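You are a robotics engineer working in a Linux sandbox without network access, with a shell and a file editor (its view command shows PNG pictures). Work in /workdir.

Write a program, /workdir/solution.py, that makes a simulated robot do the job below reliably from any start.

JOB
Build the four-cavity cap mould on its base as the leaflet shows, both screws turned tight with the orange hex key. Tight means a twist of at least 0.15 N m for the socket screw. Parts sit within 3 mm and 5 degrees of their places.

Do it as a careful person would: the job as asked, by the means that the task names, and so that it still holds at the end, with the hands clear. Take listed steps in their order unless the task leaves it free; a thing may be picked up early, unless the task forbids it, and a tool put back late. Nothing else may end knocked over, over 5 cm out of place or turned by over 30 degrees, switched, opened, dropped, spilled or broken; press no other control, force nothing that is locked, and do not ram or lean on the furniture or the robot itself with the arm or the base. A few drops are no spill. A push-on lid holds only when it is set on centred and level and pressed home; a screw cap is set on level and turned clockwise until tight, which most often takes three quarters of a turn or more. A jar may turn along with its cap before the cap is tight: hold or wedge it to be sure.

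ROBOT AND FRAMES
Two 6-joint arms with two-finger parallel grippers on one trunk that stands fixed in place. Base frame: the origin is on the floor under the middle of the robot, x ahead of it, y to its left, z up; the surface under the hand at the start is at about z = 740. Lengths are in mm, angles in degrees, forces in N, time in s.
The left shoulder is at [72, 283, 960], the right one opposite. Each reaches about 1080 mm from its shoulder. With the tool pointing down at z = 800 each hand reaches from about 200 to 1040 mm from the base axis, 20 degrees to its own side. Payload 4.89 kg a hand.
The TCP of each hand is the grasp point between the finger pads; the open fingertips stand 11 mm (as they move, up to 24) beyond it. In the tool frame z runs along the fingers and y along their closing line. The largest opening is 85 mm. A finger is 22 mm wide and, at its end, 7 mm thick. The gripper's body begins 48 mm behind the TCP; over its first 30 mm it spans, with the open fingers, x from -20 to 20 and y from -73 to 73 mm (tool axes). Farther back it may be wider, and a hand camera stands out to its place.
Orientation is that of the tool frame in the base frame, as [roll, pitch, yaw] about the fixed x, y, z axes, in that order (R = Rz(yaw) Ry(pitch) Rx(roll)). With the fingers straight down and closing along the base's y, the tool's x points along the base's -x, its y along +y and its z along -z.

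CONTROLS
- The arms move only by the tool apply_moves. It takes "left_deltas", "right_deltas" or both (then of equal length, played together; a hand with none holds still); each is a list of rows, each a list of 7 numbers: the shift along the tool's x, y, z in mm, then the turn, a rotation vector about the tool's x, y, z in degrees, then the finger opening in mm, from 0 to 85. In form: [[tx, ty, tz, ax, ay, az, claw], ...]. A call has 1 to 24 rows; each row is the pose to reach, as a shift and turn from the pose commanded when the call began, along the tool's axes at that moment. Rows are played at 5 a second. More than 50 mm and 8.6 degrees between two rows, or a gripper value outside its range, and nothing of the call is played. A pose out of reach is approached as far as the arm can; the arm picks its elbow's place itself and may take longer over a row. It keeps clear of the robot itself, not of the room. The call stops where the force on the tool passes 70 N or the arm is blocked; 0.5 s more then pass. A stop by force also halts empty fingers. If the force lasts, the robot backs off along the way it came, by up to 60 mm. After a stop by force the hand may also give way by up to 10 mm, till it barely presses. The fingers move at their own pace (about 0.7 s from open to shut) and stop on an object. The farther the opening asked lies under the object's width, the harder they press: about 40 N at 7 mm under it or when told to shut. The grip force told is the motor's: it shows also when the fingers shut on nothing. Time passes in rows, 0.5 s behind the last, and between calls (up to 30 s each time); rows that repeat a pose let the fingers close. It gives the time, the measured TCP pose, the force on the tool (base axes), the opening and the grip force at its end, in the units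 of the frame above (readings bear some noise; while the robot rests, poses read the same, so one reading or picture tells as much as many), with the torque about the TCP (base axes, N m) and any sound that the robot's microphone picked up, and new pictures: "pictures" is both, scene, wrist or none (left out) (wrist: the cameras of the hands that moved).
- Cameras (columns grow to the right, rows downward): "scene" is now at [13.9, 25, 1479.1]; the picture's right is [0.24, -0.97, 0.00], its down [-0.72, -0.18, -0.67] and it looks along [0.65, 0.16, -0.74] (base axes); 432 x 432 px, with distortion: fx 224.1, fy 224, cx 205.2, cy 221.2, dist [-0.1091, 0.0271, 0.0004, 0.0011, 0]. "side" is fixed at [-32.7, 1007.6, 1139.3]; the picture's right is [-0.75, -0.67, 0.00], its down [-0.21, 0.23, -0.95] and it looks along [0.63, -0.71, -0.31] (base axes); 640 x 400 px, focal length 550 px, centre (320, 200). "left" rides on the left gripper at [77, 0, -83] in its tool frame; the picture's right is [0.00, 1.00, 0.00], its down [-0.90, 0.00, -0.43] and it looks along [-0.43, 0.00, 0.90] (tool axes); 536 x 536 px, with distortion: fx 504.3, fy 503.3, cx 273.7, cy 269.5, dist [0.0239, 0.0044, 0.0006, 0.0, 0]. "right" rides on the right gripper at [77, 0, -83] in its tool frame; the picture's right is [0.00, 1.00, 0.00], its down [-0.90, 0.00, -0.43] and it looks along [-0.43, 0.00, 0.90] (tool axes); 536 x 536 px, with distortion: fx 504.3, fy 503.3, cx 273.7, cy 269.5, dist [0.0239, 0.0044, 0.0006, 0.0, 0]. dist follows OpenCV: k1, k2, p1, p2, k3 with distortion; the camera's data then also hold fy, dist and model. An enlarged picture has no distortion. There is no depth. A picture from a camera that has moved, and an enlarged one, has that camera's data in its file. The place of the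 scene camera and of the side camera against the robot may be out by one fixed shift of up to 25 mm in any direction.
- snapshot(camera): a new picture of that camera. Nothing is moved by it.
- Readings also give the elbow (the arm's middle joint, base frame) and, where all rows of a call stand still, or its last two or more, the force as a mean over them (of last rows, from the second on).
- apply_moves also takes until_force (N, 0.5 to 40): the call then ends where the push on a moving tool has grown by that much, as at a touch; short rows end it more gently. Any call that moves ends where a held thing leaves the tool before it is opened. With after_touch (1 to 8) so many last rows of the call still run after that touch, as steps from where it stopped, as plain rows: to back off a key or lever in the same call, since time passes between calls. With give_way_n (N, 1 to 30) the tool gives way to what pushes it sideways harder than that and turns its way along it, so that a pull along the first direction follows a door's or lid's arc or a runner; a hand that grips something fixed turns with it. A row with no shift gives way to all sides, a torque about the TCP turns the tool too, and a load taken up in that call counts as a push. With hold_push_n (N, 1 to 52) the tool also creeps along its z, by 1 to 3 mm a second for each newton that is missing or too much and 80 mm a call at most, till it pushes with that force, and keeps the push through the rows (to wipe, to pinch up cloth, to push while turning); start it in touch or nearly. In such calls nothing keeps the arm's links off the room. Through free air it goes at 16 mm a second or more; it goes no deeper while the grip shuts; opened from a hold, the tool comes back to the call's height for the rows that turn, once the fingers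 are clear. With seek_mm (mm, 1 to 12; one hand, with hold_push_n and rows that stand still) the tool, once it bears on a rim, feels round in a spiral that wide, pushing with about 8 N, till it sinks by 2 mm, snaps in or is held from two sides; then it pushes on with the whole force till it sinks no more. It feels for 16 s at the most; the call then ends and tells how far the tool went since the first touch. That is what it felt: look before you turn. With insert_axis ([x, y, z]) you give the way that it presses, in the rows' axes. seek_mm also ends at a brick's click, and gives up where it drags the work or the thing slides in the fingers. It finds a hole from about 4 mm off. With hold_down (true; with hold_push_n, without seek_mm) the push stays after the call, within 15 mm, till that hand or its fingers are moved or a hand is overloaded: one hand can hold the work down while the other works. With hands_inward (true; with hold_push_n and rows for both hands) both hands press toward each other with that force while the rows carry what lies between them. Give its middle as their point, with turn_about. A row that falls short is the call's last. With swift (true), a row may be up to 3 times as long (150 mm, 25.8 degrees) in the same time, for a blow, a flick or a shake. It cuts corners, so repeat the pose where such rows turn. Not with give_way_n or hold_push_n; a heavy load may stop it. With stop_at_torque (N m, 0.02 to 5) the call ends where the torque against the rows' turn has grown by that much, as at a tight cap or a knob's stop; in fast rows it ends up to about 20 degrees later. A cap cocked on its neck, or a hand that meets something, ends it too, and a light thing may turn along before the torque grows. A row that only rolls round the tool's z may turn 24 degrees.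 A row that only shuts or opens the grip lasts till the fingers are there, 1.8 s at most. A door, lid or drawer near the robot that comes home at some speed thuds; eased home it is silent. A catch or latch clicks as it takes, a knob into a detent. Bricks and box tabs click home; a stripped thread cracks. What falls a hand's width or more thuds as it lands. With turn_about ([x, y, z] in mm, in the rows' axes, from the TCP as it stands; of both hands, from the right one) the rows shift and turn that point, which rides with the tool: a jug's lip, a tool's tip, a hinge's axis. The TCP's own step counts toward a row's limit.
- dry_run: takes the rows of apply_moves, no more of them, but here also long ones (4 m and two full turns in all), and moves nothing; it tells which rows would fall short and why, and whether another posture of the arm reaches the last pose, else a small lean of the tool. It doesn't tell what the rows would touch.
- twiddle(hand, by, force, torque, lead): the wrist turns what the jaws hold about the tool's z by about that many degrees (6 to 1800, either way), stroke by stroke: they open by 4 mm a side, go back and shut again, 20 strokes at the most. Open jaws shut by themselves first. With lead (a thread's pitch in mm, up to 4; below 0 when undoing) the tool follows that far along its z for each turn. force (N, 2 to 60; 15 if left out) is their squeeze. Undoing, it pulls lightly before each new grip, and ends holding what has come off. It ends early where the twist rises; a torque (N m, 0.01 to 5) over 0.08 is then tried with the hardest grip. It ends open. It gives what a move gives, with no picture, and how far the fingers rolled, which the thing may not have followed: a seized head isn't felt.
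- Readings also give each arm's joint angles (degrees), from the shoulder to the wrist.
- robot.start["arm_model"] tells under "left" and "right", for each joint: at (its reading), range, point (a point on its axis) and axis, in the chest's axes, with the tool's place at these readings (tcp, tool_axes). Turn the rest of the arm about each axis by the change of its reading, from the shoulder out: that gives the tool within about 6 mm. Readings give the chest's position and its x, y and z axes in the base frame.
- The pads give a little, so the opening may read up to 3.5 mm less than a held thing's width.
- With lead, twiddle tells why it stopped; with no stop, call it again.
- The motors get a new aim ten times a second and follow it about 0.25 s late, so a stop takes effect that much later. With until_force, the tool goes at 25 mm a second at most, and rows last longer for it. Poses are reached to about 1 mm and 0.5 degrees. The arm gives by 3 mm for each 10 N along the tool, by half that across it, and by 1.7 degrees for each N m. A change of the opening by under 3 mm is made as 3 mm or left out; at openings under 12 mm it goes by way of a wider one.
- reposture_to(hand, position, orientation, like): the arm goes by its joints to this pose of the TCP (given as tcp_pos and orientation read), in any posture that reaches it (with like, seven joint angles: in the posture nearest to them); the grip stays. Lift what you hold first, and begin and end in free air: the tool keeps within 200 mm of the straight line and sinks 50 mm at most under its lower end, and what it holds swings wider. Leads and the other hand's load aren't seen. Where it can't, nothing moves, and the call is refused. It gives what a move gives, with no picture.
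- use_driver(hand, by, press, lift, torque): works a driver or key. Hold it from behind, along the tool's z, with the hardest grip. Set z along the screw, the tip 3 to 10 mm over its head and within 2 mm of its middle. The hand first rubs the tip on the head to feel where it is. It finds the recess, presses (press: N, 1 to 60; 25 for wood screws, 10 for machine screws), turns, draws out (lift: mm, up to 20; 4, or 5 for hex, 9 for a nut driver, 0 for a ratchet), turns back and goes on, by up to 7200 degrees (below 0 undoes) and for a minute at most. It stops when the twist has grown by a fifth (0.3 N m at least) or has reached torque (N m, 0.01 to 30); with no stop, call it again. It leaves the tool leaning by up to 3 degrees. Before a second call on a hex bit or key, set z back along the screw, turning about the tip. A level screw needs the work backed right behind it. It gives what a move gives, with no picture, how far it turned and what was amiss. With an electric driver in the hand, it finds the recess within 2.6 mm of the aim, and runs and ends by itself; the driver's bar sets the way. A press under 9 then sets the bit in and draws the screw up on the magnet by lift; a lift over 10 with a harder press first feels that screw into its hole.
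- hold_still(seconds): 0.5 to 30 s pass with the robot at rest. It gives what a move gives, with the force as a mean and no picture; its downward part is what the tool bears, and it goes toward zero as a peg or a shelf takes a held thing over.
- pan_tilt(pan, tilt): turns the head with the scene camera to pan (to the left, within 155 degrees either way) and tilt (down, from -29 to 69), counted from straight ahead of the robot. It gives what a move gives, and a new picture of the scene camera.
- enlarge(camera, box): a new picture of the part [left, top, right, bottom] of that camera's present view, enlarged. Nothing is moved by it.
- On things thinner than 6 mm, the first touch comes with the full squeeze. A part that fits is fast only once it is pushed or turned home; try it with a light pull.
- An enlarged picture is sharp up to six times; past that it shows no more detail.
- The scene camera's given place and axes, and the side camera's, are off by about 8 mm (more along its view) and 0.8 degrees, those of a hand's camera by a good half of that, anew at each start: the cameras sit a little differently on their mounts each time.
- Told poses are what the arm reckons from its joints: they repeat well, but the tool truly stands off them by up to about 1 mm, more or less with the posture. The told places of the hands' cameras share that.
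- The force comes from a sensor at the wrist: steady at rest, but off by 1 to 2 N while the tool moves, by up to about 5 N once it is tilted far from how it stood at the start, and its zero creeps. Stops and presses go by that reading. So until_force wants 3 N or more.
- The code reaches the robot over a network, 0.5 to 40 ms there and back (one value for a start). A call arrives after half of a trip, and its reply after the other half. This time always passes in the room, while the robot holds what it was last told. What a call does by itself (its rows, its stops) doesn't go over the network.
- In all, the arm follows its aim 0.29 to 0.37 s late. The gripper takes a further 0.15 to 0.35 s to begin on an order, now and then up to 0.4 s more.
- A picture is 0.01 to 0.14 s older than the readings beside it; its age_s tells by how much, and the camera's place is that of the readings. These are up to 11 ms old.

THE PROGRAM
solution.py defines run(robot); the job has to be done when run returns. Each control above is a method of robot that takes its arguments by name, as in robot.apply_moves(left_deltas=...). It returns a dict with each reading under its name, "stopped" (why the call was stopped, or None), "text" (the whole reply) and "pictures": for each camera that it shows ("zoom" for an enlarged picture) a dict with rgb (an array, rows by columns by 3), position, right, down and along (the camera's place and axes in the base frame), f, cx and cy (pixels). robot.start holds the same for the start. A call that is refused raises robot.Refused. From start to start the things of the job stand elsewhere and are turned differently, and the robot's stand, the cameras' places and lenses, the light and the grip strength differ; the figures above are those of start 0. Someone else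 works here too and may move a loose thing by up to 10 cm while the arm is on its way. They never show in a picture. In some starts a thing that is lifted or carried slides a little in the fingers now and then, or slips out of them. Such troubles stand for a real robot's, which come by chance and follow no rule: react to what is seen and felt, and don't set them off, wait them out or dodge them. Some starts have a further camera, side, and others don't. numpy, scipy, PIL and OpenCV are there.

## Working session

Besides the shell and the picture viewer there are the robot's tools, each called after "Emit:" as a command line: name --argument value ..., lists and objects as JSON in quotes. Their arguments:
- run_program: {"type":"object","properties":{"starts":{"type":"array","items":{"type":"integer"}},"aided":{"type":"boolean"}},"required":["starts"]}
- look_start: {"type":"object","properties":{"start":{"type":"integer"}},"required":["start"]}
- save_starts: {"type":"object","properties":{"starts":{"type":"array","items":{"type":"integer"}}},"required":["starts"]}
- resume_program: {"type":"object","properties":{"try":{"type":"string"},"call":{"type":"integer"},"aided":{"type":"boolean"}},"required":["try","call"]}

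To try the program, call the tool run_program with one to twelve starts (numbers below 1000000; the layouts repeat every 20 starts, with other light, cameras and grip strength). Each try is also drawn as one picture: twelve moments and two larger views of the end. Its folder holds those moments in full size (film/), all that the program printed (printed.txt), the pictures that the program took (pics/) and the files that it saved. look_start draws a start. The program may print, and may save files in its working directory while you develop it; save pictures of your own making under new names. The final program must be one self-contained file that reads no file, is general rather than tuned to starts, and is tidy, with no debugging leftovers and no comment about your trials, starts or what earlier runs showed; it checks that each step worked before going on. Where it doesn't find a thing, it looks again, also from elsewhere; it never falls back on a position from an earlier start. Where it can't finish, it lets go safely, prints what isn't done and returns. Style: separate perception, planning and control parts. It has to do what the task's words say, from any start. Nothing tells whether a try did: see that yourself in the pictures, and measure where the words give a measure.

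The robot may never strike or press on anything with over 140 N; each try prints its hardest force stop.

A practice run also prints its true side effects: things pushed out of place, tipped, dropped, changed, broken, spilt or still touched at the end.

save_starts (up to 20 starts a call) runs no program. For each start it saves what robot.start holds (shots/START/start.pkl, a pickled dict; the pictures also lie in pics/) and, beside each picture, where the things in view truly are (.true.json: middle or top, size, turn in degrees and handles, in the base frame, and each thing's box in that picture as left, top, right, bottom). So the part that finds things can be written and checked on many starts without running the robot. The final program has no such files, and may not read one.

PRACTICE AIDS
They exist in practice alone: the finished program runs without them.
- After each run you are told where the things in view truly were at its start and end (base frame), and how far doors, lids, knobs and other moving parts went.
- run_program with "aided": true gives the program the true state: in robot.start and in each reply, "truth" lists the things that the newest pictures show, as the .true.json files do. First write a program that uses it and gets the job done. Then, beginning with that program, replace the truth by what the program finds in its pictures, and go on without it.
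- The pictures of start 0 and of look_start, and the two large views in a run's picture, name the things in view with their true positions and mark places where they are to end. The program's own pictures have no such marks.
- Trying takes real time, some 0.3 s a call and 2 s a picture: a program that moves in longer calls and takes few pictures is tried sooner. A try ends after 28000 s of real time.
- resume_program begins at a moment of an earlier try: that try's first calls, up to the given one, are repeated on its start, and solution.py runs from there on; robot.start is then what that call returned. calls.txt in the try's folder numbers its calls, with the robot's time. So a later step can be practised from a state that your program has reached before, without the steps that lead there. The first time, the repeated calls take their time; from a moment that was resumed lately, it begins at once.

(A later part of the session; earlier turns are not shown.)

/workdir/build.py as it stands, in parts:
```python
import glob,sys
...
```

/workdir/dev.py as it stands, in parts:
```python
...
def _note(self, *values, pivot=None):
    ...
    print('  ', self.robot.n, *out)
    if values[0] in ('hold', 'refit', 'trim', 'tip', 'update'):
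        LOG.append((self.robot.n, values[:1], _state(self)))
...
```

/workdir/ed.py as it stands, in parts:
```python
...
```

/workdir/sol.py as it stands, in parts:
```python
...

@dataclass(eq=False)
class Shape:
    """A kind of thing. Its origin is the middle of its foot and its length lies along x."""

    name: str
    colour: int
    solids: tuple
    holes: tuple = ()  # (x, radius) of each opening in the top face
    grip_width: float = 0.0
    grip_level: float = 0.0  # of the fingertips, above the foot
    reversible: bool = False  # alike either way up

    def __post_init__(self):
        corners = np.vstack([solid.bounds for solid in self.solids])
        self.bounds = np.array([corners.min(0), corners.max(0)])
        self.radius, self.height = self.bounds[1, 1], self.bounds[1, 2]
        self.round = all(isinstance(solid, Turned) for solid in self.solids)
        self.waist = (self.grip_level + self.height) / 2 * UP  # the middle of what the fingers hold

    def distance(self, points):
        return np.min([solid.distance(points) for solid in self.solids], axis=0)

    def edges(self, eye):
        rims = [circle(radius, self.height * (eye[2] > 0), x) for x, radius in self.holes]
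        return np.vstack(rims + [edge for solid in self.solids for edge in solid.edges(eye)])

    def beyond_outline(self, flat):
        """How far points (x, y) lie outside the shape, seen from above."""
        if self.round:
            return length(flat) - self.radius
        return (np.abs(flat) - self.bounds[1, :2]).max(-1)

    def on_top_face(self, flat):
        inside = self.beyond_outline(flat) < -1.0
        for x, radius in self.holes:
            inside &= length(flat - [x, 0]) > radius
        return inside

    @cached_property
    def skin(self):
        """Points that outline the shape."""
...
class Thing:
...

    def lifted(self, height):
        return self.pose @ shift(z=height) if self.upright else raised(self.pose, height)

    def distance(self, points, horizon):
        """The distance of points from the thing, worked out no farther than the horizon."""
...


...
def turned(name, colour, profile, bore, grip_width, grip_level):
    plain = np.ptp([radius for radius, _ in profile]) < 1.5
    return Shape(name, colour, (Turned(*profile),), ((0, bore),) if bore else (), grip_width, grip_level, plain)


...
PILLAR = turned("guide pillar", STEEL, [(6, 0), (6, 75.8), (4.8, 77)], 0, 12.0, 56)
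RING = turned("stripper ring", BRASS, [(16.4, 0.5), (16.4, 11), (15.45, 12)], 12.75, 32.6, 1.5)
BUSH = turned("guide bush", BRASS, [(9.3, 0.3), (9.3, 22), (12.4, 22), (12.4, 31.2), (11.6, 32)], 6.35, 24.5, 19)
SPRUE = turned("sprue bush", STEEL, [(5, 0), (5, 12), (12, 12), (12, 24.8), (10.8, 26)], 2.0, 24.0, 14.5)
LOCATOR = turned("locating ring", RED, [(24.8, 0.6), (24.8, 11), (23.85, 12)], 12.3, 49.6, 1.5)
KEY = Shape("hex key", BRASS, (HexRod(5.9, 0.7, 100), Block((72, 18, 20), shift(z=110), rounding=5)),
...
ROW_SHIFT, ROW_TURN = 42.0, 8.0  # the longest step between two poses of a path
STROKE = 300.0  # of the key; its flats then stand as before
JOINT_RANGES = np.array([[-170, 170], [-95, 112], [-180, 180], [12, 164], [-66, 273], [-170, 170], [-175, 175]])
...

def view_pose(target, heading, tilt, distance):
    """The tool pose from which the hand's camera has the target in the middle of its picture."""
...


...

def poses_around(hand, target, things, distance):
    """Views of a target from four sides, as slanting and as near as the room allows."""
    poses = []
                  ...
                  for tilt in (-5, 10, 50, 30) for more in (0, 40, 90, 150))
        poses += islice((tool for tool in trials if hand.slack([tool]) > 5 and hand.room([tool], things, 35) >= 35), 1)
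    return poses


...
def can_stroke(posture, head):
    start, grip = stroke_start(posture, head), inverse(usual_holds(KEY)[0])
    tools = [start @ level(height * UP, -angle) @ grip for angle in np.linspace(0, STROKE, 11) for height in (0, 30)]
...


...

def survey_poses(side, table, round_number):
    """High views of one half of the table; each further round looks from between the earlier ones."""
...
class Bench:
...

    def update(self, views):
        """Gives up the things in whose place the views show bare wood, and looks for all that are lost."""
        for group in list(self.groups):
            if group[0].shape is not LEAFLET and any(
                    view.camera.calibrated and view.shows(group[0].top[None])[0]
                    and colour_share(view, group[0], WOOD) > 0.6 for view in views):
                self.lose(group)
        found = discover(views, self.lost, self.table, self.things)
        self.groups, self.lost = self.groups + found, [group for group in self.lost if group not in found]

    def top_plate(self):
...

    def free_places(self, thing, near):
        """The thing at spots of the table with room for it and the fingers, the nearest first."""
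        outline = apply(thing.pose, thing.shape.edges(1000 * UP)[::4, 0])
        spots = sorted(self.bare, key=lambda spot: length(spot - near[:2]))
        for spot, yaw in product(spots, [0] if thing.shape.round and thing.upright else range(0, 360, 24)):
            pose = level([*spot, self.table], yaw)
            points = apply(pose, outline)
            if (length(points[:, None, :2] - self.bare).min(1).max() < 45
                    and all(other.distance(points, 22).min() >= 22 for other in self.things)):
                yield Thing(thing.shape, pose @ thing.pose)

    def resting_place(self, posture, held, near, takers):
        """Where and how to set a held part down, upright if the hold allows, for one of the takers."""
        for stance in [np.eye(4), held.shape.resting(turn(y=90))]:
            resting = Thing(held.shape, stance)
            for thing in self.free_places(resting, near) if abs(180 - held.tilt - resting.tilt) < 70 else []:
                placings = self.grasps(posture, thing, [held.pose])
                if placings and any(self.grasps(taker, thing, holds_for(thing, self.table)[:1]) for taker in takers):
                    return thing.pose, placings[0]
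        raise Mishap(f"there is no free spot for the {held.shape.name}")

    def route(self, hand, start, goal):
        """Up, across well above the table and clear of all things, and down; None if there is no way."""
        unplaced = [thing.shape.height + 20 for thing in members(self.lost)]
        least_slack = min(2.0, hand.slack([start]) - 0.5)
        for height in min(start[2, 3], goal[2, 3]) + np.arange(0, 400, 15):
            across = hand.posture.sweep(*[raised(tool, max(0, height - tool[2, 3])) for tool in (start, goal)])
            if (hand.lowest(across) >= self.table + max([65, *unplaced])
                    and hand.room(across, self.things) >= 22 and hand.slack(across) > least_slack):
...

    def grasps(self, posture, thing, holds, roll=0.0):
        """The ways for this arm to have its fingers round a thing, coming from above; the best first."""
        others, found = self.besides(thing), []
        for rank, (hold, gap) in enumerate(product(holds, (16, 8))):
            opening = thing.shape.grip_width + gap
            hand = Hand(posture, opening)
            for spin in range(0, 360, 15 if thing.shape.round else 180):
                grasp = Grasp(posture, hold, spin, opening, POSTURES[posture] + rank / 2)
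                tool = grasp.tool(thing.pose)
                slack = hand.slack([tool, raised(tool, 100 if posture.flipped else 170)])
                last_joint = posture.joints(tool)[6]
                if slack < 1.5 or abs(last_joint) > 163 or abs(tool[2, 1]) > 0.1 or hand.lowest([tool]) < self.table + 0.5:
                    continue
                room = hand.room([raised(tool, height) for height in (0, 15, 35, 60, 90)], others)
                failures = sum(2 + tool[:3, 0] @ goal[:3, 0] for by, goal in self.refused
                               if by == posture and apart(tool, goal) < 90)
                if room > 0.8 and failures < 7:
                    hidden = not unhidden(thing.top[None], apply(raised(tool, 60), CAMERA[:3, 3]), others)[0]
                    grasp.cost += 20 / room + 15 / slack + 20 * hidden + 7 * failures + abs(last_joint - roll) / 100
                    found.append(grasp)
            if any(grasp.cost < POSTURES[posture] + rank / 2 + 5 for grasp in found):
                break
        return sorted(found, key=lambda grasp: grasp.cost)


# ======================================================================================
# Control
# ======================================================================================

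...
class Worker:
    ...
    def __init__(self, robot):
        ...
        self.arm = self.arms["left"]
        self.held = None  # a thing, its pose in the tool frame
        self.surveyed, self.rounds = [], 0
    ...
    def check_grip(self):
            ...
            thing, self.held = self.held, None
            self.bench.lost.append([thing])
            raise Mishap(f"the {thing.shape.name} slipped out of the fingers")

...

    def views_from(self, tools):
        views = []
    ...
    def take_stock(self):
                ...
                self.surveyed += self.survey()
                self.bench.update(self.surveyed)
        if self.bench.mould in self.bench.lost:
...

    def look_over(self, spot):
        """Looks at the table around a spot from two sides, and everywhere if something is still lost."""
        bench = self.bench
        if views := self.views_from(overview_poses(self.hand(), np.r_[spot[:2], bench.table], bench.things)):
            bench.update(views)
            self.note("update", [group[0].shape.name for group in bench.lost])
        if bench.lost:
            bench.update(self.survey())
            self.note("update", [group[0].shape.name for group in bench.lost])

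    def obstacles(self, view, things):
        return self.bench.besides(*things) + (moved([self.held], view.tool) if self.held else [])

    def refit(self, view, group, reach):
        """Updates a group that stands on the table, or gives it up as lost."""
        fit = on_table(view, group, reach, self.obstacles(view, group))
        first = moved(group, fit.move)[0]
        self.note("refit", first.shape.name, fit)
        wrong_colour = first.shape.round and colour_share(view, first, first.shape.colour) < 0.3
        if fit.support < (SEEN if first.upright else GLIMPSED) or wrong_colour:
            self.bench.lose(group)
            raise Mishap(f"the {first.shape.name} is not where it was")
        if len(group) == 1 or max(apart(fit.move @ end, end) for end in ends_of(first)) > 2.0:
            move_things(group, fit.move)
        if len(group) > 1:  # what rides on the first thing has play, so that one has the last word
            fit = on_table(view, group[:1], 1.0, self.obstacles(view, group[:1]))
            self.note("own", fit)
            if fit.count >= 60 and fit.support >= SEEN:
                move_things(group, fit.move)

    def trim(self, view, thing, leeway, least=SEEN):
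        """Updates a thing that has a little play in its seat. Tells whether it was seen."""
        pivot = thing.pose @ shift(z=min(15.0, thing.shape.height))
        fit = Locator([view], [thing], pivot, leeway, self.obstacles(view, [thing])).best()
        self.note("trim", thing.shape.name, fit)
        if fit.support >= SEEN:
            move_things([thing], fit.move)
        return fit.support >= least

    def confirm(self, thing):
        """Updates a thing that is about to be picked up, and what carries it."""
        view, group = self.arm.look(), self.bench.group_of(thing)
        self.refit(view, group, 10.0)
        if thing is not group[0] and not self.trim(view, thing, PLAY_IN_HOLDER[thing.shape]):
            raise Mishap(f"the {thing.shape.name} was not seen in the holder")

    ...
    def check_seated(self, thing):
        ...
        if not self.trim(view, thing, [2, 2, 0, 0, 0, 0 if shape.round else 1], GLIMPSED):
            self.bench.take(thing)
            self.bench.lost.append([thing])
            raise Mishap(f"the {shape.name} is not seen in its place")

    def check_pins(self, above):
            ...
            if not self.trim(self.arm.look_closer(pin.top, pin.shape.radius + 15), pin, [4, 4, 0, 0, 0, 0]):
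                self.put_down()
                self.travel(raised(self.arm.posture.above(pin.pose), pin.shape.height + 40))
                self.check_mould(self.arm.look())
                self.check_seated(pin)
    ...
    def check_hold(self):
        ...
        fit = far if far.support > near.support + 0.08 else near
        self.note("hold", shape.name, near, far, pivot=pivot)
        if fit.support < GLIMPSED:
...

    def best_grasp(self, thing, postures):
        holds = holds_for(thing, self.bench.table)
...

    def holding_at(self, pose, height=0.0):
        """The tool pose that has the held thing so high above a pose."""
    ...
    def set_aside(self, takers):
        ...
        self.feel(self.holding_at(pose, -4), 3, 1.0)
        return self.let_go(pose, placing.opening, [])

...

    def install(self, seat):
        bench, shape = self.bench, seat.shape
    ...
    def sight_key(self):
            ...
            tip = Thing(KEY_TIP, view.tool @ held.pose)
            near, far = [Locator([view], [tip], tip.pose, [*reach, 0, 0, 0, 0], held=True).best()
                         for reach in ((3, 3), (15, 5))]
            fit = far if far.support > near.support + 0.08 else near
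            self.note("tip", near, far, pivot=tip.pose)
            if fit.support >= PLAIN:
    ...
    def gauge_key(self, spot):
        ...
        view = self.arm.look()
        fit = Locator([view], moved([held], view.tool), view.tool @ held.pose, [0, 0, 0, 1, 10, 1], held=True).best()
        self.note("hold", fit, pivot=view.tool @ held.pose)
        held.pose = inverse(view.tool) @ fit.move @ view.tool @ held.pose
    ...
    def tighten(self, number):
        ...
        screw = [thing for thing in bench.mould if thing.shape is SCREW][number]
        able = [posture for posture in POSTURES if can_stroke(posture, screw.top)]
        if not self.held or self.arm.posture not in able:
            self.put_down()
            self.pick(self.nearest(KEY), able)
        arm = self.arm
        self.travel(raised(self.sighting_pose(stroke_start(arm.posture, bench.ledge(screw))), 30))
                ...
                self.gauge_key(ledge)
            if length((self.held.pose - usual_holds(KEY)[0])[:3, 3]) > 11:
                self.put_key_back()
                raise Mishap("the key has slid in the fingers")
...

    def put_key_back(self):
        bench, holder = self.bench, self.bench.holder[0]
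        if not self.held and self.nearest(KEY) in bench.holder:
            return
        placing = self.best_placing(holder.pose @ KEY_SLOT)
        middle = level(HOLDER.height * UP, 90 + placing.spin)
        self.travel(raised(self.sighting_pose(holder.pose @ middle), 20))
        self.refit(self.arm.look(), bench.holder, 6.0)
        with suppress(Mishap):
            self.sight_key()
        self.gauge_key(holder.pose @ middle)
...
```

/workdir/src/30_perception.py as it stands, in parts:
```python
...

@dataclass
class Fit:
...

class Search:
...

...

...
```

View /workdir/tmp/a.png

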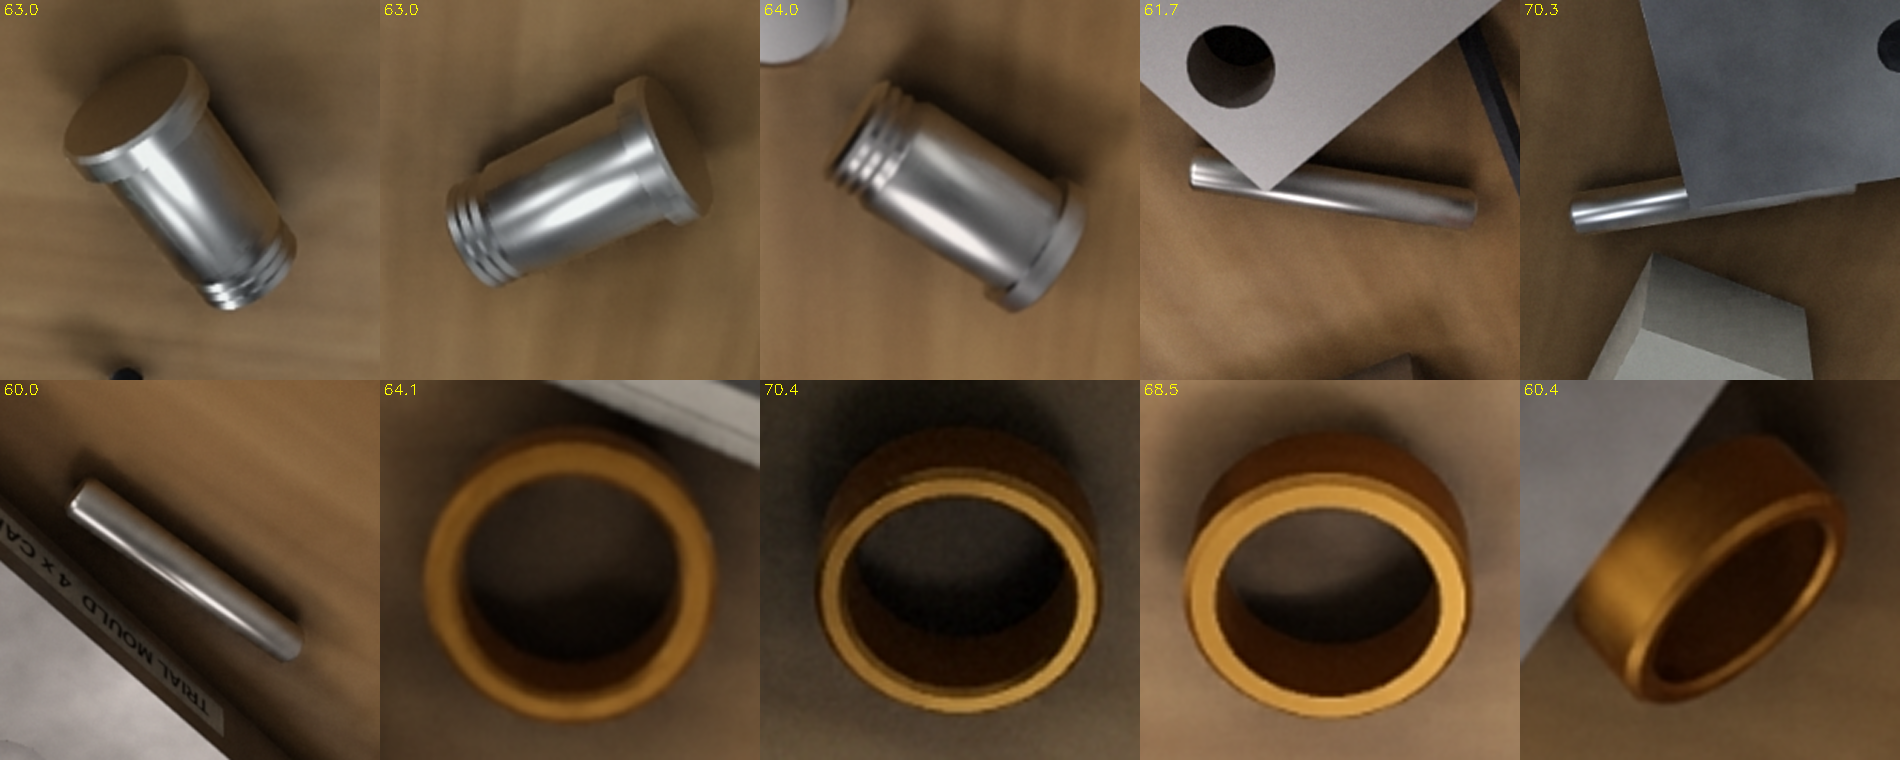

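```bash
cd /workdir && cat > tmp/e6.py <<'E'
import sys; sys.path.insert(0,'/workdir')
from ed import sub
sub('20',
('    def lifted(self, height):','    def distance(self, points, horizon)'),'''    def overturned(self):
        return Thing(self.shape, self.pose @ shift(z=self.shape.height) @ turn(y=180))

''',
'''    reversible: bool = False  # alike either way up
''','''    countersink: float = 0.0  # how much wider the openings are in the bottom face
''',
'''        self.waist =''','''        self.reversible = self.round and np.ptp(self.solids[0].profile[:, 0]) < 1.5  # much alike either way up
        self.waist =''',
'''        rims = [circle(radius, self.height * (eye[2] > 0), x) for x, radius in self.holes]
''','''        rims = [circle(radius, self.height, x) if eye[2] > 0 else circle(radius + self.countersink, 0, x)
                for x, radius in self.holes]
''',
'''    plain = np.ptp([radius for radius, _ in profile]) < 1.5
''','','grip_width, grip_level, plain)','grip_width, grip_level, 0.9)',
'[(16.4, 0.5), (16.4, 11)','[(15.45, 0), (16.4, 1), (16.4, 11)',
'[(24.8, 0.6), (24.8, 11)','[(23.85, 0), (24.8, 1), (24.8, 11)')
sub('30',
'''    def judged(self, thing, leeway):
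        """Refines a supposed thing. Gives a merit, and the thing where the views show it."""
        for bands in ((4, 3, 2, 1.5), (1.5, 1, 0.7)):
            pivot = thing.pose @ shift(*thing.shape.bounds.mean(0))
            fit = Locator(self.views, [thing], pivot, leeway, self.known).refined(np.zeros(6), bands)
            thing, = moved([thing], fit.move)
''','''    def judged(self, thing):
        """Refines a supposed thing. Gives a merit, and the thing where the views show it."""
        fit, thing = freely_fitted(self.views, thing, self.known)
''',
('        leeway = [8, 8, 8, 25','def calibrate'),'''        return [self.judged(Thing(shape, pose)) for pose in self.slide(shape, trials, spot, 8)]


''',
'class Search:','''def freely_fitted(views, thing, others):
    """Draws a thing onto the edges of several views, free to shift and lean. Gives the fit and the moved thing."""
    for bands in ((4, 3, 2, 1.5), (1.5, 1, 0.7)):
        pivot, leeway = thing.pose @ shift(*thing.shape.bounds.mean(0)), [8, 8, 8, 25, 25, 0 if thing.shape.round else 25]
        fit = Locator(views, [thing], pivot, leeway, others).refined(np.zeros(6), bands)
        thing, = moved([thing], fit.move)
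    return fit, thing


class Search:''')
sub('40',
('@dataclass\nclass Grasp','def view_pose'),'''@dataclass(eq=False)
class Hold(Thing):
    """A thing between the fingers, its pose in the tool frame."""

    width: float


@dataclass
class Grasp:
    posture: Posture
    hold: Hold
    spin: float  # of the hand about the thing's own axis
    opening: float
    cost: float

    def tool(self, pose, height=0.0):
        """The tool with its fingers round a thing at this pose, or backed off from there by a height."""
        tool = pose @ turn(z=self.spin) @ inverse(self.hold.pose)
        way = pose[:3, 2] if Thing(self.hold.shape, pose).upright else unit(UP - tool[2, 1] * tool[:3, 1])
        return shift(*height * way) @ tool


def hold_by(shape, tips, width):
    """The hold for a pose of the fingertips in the thing's frame."""
    return Hold(shape, inverse(tips @ shift(z=-fingertips(width))), width)


def usual_holds(shape):
    """The holds by which an upright thing is worked with: the plain one, then those for tight corners."""
    if shape.round:
        variants = [(0, 0), (4, 0), (-4, 0), (0, 12), (0, -12), (0, 24), (0, -24)]
    elif shape is KEY:  # leaning a little, so that the camera sees the tip past the handle
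        variants = [(0, -8), (-6, -5), (-12, -3)]
    else:
        variants = [(0, 0), (15, 0), (-15, 0)]
    return [hold_by(shape, shift(offset, 0, shape.grip_level + 0.19 * abs(tilt)) @ turn(y=180 + tilt), shape.grip_width)
            for offset, tilt in variants]


def leaning_holds(thing, leans, camera_sides, spot):
    """Holds across a spot of a thing's axis, the hand leaning toward the thing's top; deep ones first."""
    shape = thing.shape
    yaw, width = (90, KEY_HANDLE.height) if shape is KEY else (0, shape.grip_width)
    return [hold_by(shape, level(spot, yaw) @ turn(y=180 + thing.tilt - lean) @ shift(-5 * np.sign(lean), 0, depth)
                    @ turn(z=side), width)
            for depth, lean, side in product((11, 7, 4, 2), leans, camera_sides) if depth < 0.6 * shape.height]


def righting_holds(thing):
    """The holds that bring a thing a step nearer to being used. Leaning now saves leaning later."""
    if thing.upright:
        return usual_holds(thing.shape)
    if thing.shape is KEY:
        return leaning_holds(thing, (55, 50, 62), [180], KEY_HEAD)
    return leaning_holds(thing, (32, 42, 24), [0], thing.shape.waist)


def makeshift_holds(thing):
    """Holds that do for lifting a thing out of an awkward place."""
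    shape, middle = thing.shape, thing.shape.bounds.mean(0)
    if shape is KEY:
        return leaning_holds(thing, (0, 25, -25), (0, 180), KEY_HEAD) + [
            hold_by(KEY, shift(x, 0, 110) @ turn(x=90) @ turn(z=side) @ shift(z=depth), 20.0)
            for depth, x, side in product((7, 2), (-19, 19), (0, 180))]
    if not shape.round:
        return [hold_by(shape, shift(x, 0, shape.height - depth) @ turn(y=180), shape.grip_width)
                for x, depth in product((0, 20, -20, 40, -40), (10, 6))]
    by_ends = [hold_by(shape, shift(*middle) @ turn(y=270) @ turn(z=side) @ shift(offset, 0, depth), shape.height)
               for depth, offset, side in product((9, 4), (0, 7, -7), (90, -90))]
    spots = [shape.waist, middle, shape.height * UP - shape.waist] if shape is PILLAR else [shape.waist]
    return members(leaning_holds(thing, (0, 18, -18, -35), (0, 180), spot) for spot in spots) + by_ends


def stances(shape):
    """The poses in which a thing may be let go on the table, the best first. A flat ring tips over by itself."""
    if shape is KEY:
        return [shape.resting(turn(x=87))]
    tilts = [0] if not shape.round else [0, 30, 48, 90] if shape.height < shape.radius else [0, 90]
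    return [shape.resting(turn(y=tilt)) for tilt in tilts]


''',
'''def poses_around(hand, target, things, distance):
    """Views of a target from four sides, as slanting and as near as the room allows."""''',
'''def poses_around(hand, target, things, distance, floor):
    """Views of a target from four sides, as slanting and as near as the room above a floor allows."""''',
'''        poses += islice((tool for tool in trials if hand.slack([tool]) > 5 and hand.room([tool], things, 35) >= 35), 1)''',
'''        poses += islice((tool for tool in trials if hand.lowest([tool]) > floor and hand.slack([tool]) > 5
                         and hand.room([tool], things, 35) >= 35), 1)''',
'inverse(usual_holds(KEY)[0])','inverse(usual_holds(KEY)[0].pose)',
'''    def update(self, views):
        """Gives up the things in whose place the views show bare wood, and looks for all that are lost."""
        for group in list(self.groups):
            if group[0].shape is not LEAFLET and any(
                    view.camera.calibrated and view.shows(group[0].top[None])[0]
                    and colour_share(view, group[0], WOOD) > 0.6 for view in views):
                self.lose(group)
        found = discover(views, self.lost, self.table, self.things)
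        self.groups, self.lost = self.groups + found, [group for group in self.lost if group not in found]
''','''    def mislay(self, thing):
        self.take(thing)
        self.lost.append([thing])

    def lose_vanished(self, views):
        """Gives up the things in whose place the views show bare wood."""
        for group in list(self.groups):
            shares = [colour_share(view, group[0], WOOD) for view in views if view.shows(group[0].top[None])[0]]
            if group[0].shape is not LEAFLET and shares and np.median(shares) > 0.7:
                self.lose(group)

    def discover(self, views, groups):
        found = discover(views, groups, self.table, self.things)
        self.groups, self.lost = self.groups + found, [group for group in self.lost if group not in found]

    def recover(self, group, thing):
        """Enters a lost part where it was found. What seems to stand on the table is taken to do just that."""
        foot, axis = thing.pose[:3, 3], thing.pose[:3, 2]
        if thing.tilt < (5 if thing.shape.round else 1) and foot[2] < self.table + 2.5:
            thing.pose = level([*foot[:2], self.table], bearing(thing.pose[:2, 0]))
        elif thing.shape.round:
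            thing.pose = level(foot, bearing(axis)) @ turn(y=thing.tilt)
        self.lost.remove(group)
        self.groups.append([thing])

    @property
    def headroom(self):
        """The level above which the hand is clear of whatever stands where it is not known to."""
        return self.table + max([65] + [thing.shape.height + 50 for thing in members(self.lost)])
''',
('    def free_places','    def route'),'''    def free_places(self, thing, near):
        """The thing at spots of the table with room for it and the fingers, the nearest first."""
        spots = sorted(self.bare[self.bare[:, 0] > 270], key=lambda spot: length(spot - near[:2]))
        for spot, yaw in product(spots, [0] if thing.shape.round and thing.tilt < 1 else range(0, 360, 24)):
            place = Thing(thing.shape, level([*spot, self.table], yaw) @ thing.pose)
            points = place.skin[::4]
            if (length(points[:, None, :2] - self.bare).min(1).max() < 45
                    and all(other.distance(points, 22).min() >= 22 for other in self.things)):
                yield place

    def resting_place(self, posture, held, near, takers):
        """Where and how to set a held part down, upright if the hold allows, for one of the takers."""
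        for resting in (Thing(held.shape, stance) for stance in stances(held.shape)):
            for thing in self.free_places(resting, near) if abs(180 - held.tilt - resting.tilt) < MOST_LEAN else []:
                placings = self.grasps(posture, thing, [held])
                if placings and any(self.grasps(taker, thing, righting_holds(thing)) for taker in takers):
                    return thing.pose, placings[0]
        raise Mishap(f"there is no free spot for the {held.shape.name}")

''',
'''        unplaced = [thing.shape.height + 20 for thing in members(self.lost)]
''','','self.table + max([65, *unplaced])','self.headroom',
('    def grasps(self',None),'''    def grasps(self, posture, thing, holds, roll=0.0):
        """The ways for this arm to have its fingers round a thing, coming from above; the best first."""
        others, found = self.besides(thing), []
        for rank, (hold, gap) in enumerate(product(holds, (16, 8))):
            opening = min(hold.width + gap, WIDE_OPEN)
            hand = Hand(posture, opening)
            for spin in range(0, 360, 15 if thing.shape.round else 180):
                grasp = Grasp(posture, hold, spin, opening, POSTURES[posture] + rank / 2)
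                tool = grasp.tool(thing.pose)
                askew = abs(tool[2, 1])
                if (angle_between(tool[:3, 2], -UP) > MOST_LEAN or askew > 0.6
                        or hand.lowest([tool]) < self.table + 0.5 or abs(posture.joints(tool)[6]) > 163):
                    continue
                slack = hand.slack([tool, raised(tool, 100 if posture.flipped else 170)])
                room = slack > 1.5 and hand.room([grasp.tool(thing.pose, height) for height in (0, 15, 35, 60, 90)], others)
                failures = sum(2 + tool[:3, 0] @ goal[:3, 0] for by, goal in self.refused
                               if by == posture and apart(tool, goal) < 90)
                if room > 0.8 and failures < 7:
                    hidden = not unhidden(thing.top[None], apply(raised(tool, 60), CAMERA[:3, 3]), others)[0]
                    grasp.cost += (20 / room + 15 / slack + 20 * hidden + 20 * askew + 7 * failures
                                   + abs(posture.joints(tool)[6] - roll) / 100)
                    found.append(grasp)
            if any(grasp.cost < POSTURES[posture] + rank / 2 + 5 for grasp in found):
                break
        return sorted(found, key=lambda grasp: grasp.cost)


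''',
'STROKE = 300.0','MOST_LEAN = 68.0  # of a hand that grips or lets go\nSTROKE = 300.0')
sub('60',
'''        self.held = None  # a thing, its pose in the tool frame''','''        self.held = None''',
'''            self.bench.lost.append([thing])
            raise Mishap(f"the {thing.shape.name} slipped''','''            self.bench.lost.append([thing])
            raise Mishap(f"the {thing.shape.name} slipped''',
('    def views_from','    def survey'),'''    def views_from(self, tools, look=None):
        views = []
        for tool in tools:
            with suppress(Mishap):
                self.travel(tool)
                if self.arm.claw < WIDE_OPEN:
                    self.arm.set_claw(WIDE_OPEN)
                views.append((look or self.arm.look)())
        return views

    def views_around(self, spot, distance, look=None):
        tools = poses_around(Hand(self.arm.posture, WIDE_OPEN), spot, self.bench.things, distance, self.bench.headroom)
        return self.views_from(tools if self.arm.read("joint angles")[6] > 0 else tools[::-1], look)

''',
'self.bench.update(self.surveyed)','self.bench.discover(self.surveyed, self.bench.lost)',
('    def look_over','    def obstacles'),'''    def look_over(self, spot):
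        """Looks for what is lost, first around a spot and then all over the table."""
        bench = self.bench
        self.search(self.views_around(np.r_[spot[:2], bench.table], 320))
        if bench.lost:
            self.search(self.survey())

    def search(self, views):
        bench = self.bench
        if not views:
            return
        bench.lose_vanished(views)
        bench.discover(views, [group for group in bench.lost if not group[0].shape.grip_width])
        for group in [group for group in bench.lost if group[0].shape.grip_width]:
            for spot in Search(views, bench.things, bench.table).suspect_spots(group[0].shape, bench.over_table, 2):
                if group in bench.lost:
                    self.examine(group, spot)

    def examine(self, group, spot):
        """Looks closely from all sides whether a lost part lies at a spot, and how."""
        bench, shape = self.bench, group[0].shape
        side = min(self.arms, key=lambda side: abs(length((Posture(side).root - spot)[:2]) - 560) - 120 * (side == self.arm.side))
        self.use(Posture(side))
        if len(views := self.views_around(spot, 210 if shape.round else 330)) < 2:
            return
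        search = Search(views, bench.things, bench.table)
        merit, thing = max(members(search.candidates(shape, spot) for spot in search.suspect_spots(shape, bench.over_table, 2)),
                           key=lambda pair: pair[0], default=(0.0, None))
        self.note("examine", shape.name, merit, spot, thing and thing.middle, thing and thing.tilt)
        if merit < (GLIMPSED if shape.colour == STEEL and shape.round else SEEN):
            return
        if shape.round:
            closer = partial(self.arm.look_closer, thing.middle, np.hypot(shape.radius, shape.height / 2) + 6)
            views = self.views_around(thing.middle, 210, closer) or views
            ways_up = [thing, thing.overturned()] if shape.reversible else [thing]
            fits = [freely_fitted(views, way, bench.things) for way in ways_up]
            fit, thing = max(fits, key=lambda pair: pair[0].support)
            self.note("closer", *[pair[0].support for pair in fits], thing.middle, thing.tilt)
            if fit.support < GLIMPSED:
                return
        bench.recover(group, thing)

''',
'''        self.refit(view, group, 10.0)
        if thing is not group[0] and not self.trim(view, thing, PLAY_IN_HOLDER[thing.shape]):
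''','''        self.refit(view, group, 10.0 if thing.upright else 3.0)
        if thing is not group[0] and not self.trim(view, thing, PLAY_IN_HOLDER[thing.shape]):
            self.bench.mislay(thing)
''',
'''            self.bench.take(thing)
            self.bench.lost.append([thing])
''','''            self.bench.mislay(thing)
''',
('    def best_grasp','    def holding_at'),'''    def best_grasp(self, thing, postures, holds):
        options = [grasp for posture in postures for grasp in self.bench.grasps(posture, thing, holds)[:1]]
        return min(options, default=None, key=lambda grasp: grasp.cost + (grasp.posture != self.arm.posture))

    def approach(self, thing, postures, holds):
        """Brings the open fingers just above a thing, looking on the way. Gives the grasp, if there is one."""
        shape = thing.shape
        clear = 6 + (shape.height - shape.grip_level if thing.upright else min(np.ptp(thing.skin[:, 2]), 40))
        for _ in range(3):
            grasp, expected = self.best_grasp(thing, postures, holds), thing.pose
            if not grasp:
                return None
            self.note("grasp", grasp.posture.side, grasp.posture.flipped, holds.index(grasp.hold), len(holds), grasp.cost)
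            self.use(grasp.posture)
            self.arm.claw = grasp.opening
            self.travel(grasp.tool(thing.pose, clear + (40 if shape.round else 60)), [grasp.tool(thing.pose)])
            self.confirm(thing)
            if apart(thing.pose, expected) < 6:
                expected = thing.pose
                self.feel(grasp.tool(thing.pose, clear), 6, 4.0)
                self.confirm(thing)
                if apart(thing.pose, expected) < 3:
                    return grasp
        raise Mishap(f"the {shape.name} does not stay in its place")

    def pick(self, thing, postures, holds):
        """Lifts a thing by one of the holds. Tells whether any of the postures could get at it."""
        grasp, shape = self.approach(thing, postures, holds), thing.shape
        if not grasp:
            return False
        tool = grasp.tool(thing.pose)
        self.feel(tool, 6, 4.0)
        arrived = self.arm.pose[2, 3] < tool[2, 3] + 2.5
        if arrived:
            self.arm.set_claw(0)
        if abs(self.arm.opening - grasp.hold.width + 0.7) > 2.5:
            self.arm.set_claw(grasp.opening)
            self.glide(grasp.tool(thing.pose, 70))
            self.bench.refused.append((grasp.posture, tool))
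            self.bench.mislay(thing)
            raise Mishap(f"the fingers did not {'close on' if arrived else 'get round'} the {shape.name}")
        offset = (inverse(self.arm.pose) @ thing.pose - grasp.hold.pose) @ np.r_[shape.waist, 1]
        self.bench.take(thing)
        self.held = Hold(shape, shift(offset[0], 0, offset[2]) @ grasp.hold.pose, grasp.hold.width)
        self.glide(grasp.tool(thing.pose, 45))
        return True

    def placings(self, posture, hold, pose):
        options = self.bench.grasps(posture, Thing(hold.shape, pose), [hold], self.arm.read("joint angles")[6])
        return sorted(options, key=lambda grasp: grasp.cost + 3 * (grasp.spin % 180 != 0))

    def able_postures(self, shape, pose):
        return [posture for posture in POSTURES if self.placings(posture, usual_holds(shape)[0], pose)]

    def best_placing(self, pose):
        options = self.placings(self.arm.posture, self.held, pose)
        if not options:
            raise Mishap(f"the hand cannot bring the {self.held.shape.name} to its place")
        return options[0]

''',
('        return self.let_go(pose, placing.opening, [])','    def install'),'''        thing = self.let_go(pose, placing.opening, [])
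        if thing.tilt > 1:  # it may have rolled or tipped
            self.bench.mislay(thing)
            self.examine([thing], thing.middle)

    def put_down(self, takers=POSTURES):
        slot = self.bench.holder[0].pose @ KEY_SLOT
        if self.held and self.held.shape is KEY and self.held.tilt > 130 and self.placings(self.arm.posture, self.held, slot):
            self.stand_key_in_holder()
        elif self.held:
            self.set_aside(takers)

    def nearest(self, shape):
        if not self.bench.loose(shape):
            raise Mishap(f"the {shape.name} was not found")
        return min(self.bench.loose(shape), key=lambda thing: apart(thing.pose, self.arm.pose))

    def fetch(self, shape, able):
        """Takes a loose thing upright with one of the able postures, first moving it or standing it up if need be."""
        self.put_down()
        for _ in range(5):
            thing = self.nearest(shape)
            if self.pick(thing, able, righting_holds(thing)):
                if thing.upright:
                    return
            elif not self.pick(thing, POSTURES, righting_holds(thing) + makeshift_holds(thing)):
                break
            self.put_down(able)
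        raise Mishap(f"no hand can get at the {shape.name}")

    # ---- fitting parts ----

''',
'''            self.put_down()
            self.fetch(seat)
''','''            self.fetch(shape, self.able_postures(shape, raised(bench.seat_pose(seat), seat.proud)))
''',
'''            near, far = [Locator([view], [tip], tip.pose, [*reach''','''            pivot = view.tool @ shift(*held.pose[:3, 3])
            near, far = [Locator([view], [tip], pivot, [*reach''','pivot=tip.pose','pivot=pivot',
'''        fit = Locator([view], moved([held], view.tool), view.tool @ held.pose, [0, 0, 0, 1, 10, 1], held=True).best()
        self.note("hold", fit, pivot=view.tool @ held.pose)''','''        pivot = view.tool @ shift(*held.pose[:3, 3])
        fit = Locator([view], moved([held], view.tool), pivot, [0, 0, 0, 1, 10, 1], held=True).best()
        self.note("hold", fit, pivot=pivot)''',
'''        able = [posture for posture in POSTURES if can_stroke(posture, screw.top)]
        if not self.held or self.arm.posture not in able:
            self.put_down()
            self.pick(self.nearest(KEY), able)
''','''        able = [posture for posture in self.able_postures(KEY, bench.holder[0].pose @ KEY_SLOT) if can_stroke(posture, screw.top)]
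        if not self.held or self.held.width != KEY.grip_width or self.arm.posture not in able:
            self.fetch(KEY, able)
''',
'''usual_holds(KEY)[0])[:3, 3]) > 11:
                self.put_key_back()''','''usual_holds(KEY)[0].pose)[:3, 3]) > 11:
                self.put_down()''',
'''    def put_key_back(self):
        bench, holder = self.bench, self.bench.holder[0]
        if not self.held and self.nearest(KEY) in bench.holder:
            return
''','''    def put_key_back(self):
        slot = self.bench.holder[0].pose @ KEY_SLOT
        self.put_down()
        if not self.nearest(KEY).upright or apart(self.nearest(KEY).pose, slot) > 6:
            self.fetch(KEY, self.able_postures(KEY, slot))
            self.stand_key_in_holder()

    def stand_key_in_holder(self):
        bench, holder = self.bench, self.bench.holder[0]
''')
sub('40','''        others, found = self.besides(thing), []
''','''        others = [other for other in self.things if other.shape is not thing.shape or length(other.middle - thing.middle) > 8]
        found = []
''')
sub('/workdir/dev.py',"'tip', 'update')","'tip', 'examine', 'closer', 'grasp')")
E
python3 tmp/e6.py && python3 build.py && cat > tmp/ev4.py <<'E'
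from ev import *
from multiprocessing import Pool
cv2.setNumThreads(1)
def run(evs):
    out=[];strays=[]
    for ev in evs:
        b,far,near=load(ev);shape=SHAPES[ev['shape']];t0=time.time()
        b.groups=[g for g in b.groups if not any(g[0].shape is s.shape and not s.shape.round for s in strays)]
        known=b.things+strays
        S=Search(near or far,known,b.table);spots=S.suspect_spots(shape,b.over_table,2)
        C=[max(S.candidates(shape,s),key=lambda p:p[0],default=(0,None)) for s in (spots if shape.round or shape is KEY else spots[:1])]
        m,th=max(C,key=lambda p:p[0],default=(0,None))
        if th is None: out.append((shape.name,ev['id']+' none',np.zeros((200,200,3),np.uint8),None));continue
        v=max(S.views,key=lambda v:len(visible_edges(v,[th],known)))
        im=draw(v,[th],known,scale=1.5 if shape.round else 1,crop=200 if shape.round else 400);im=cv2.resize(im,(200,200),interpolation=cv2.INTER_AREA)
        cv2.putText(im,ev['id']+' '+' '.join('%.2f'%c[0] for c in C),(3,14),0,.5,(0,255,255))
        out.append((shape.name,f"{ev['id']} {shape.name[-5:]} {' '.join('%.2f'%c[0] for c in C)} {time.time()-t0:.0f}s",im,(ev['id'],shape.name,th.pose,m,'near' in ev and shape.round)))
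        if m>.3: strays.append(th)
    return out
E=events();runs=sorted({e['id'][:2] for e in E})
with Pool(2) as p: R=sorted(members(p.map(run,[[e for e in E if e['id'][:2]==r] for r in runs],1)),key=lambda r:r[0])
pickle.dump([r[3] for r in R if r[3]],open('strays.pkl','wb'))
print(' | '.join(r[1] for r in R if not r[3] or r[3][4]));sheet([r[2] for r in R if not r[3] or not r[3][4]],9)
E
cd tmp && (time OMP_NUM_THREADS=1 python3 ev4.py) > ev4.txt 2>&1; cat ev4.txt
```

```text
Still running in the background as job /tmp/bash_jobs.1000/470612979e5d (pid 6549).
```

```bash
cd /workdir && wc -l src/*.py && cat tmp/ev4.txt | tail -80 && ls -la tmp/strays.pkl tmp/a.png
```

```text
   113 src/10_geometry.py
   276 src/20_kit.py
    24 src/25_hand.py
   563 src/30_perception.py
   459 src/40_planning.py
   106 src/50_control.py
   547 src/60_skills.py
    47 src/70_job.py
  2135 total
-rw-r--r-- 1 agent agent 1329466 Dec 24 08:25 tmp/a.pngls: cannot access 'tmp/strays.pkl': No such file or directory
```

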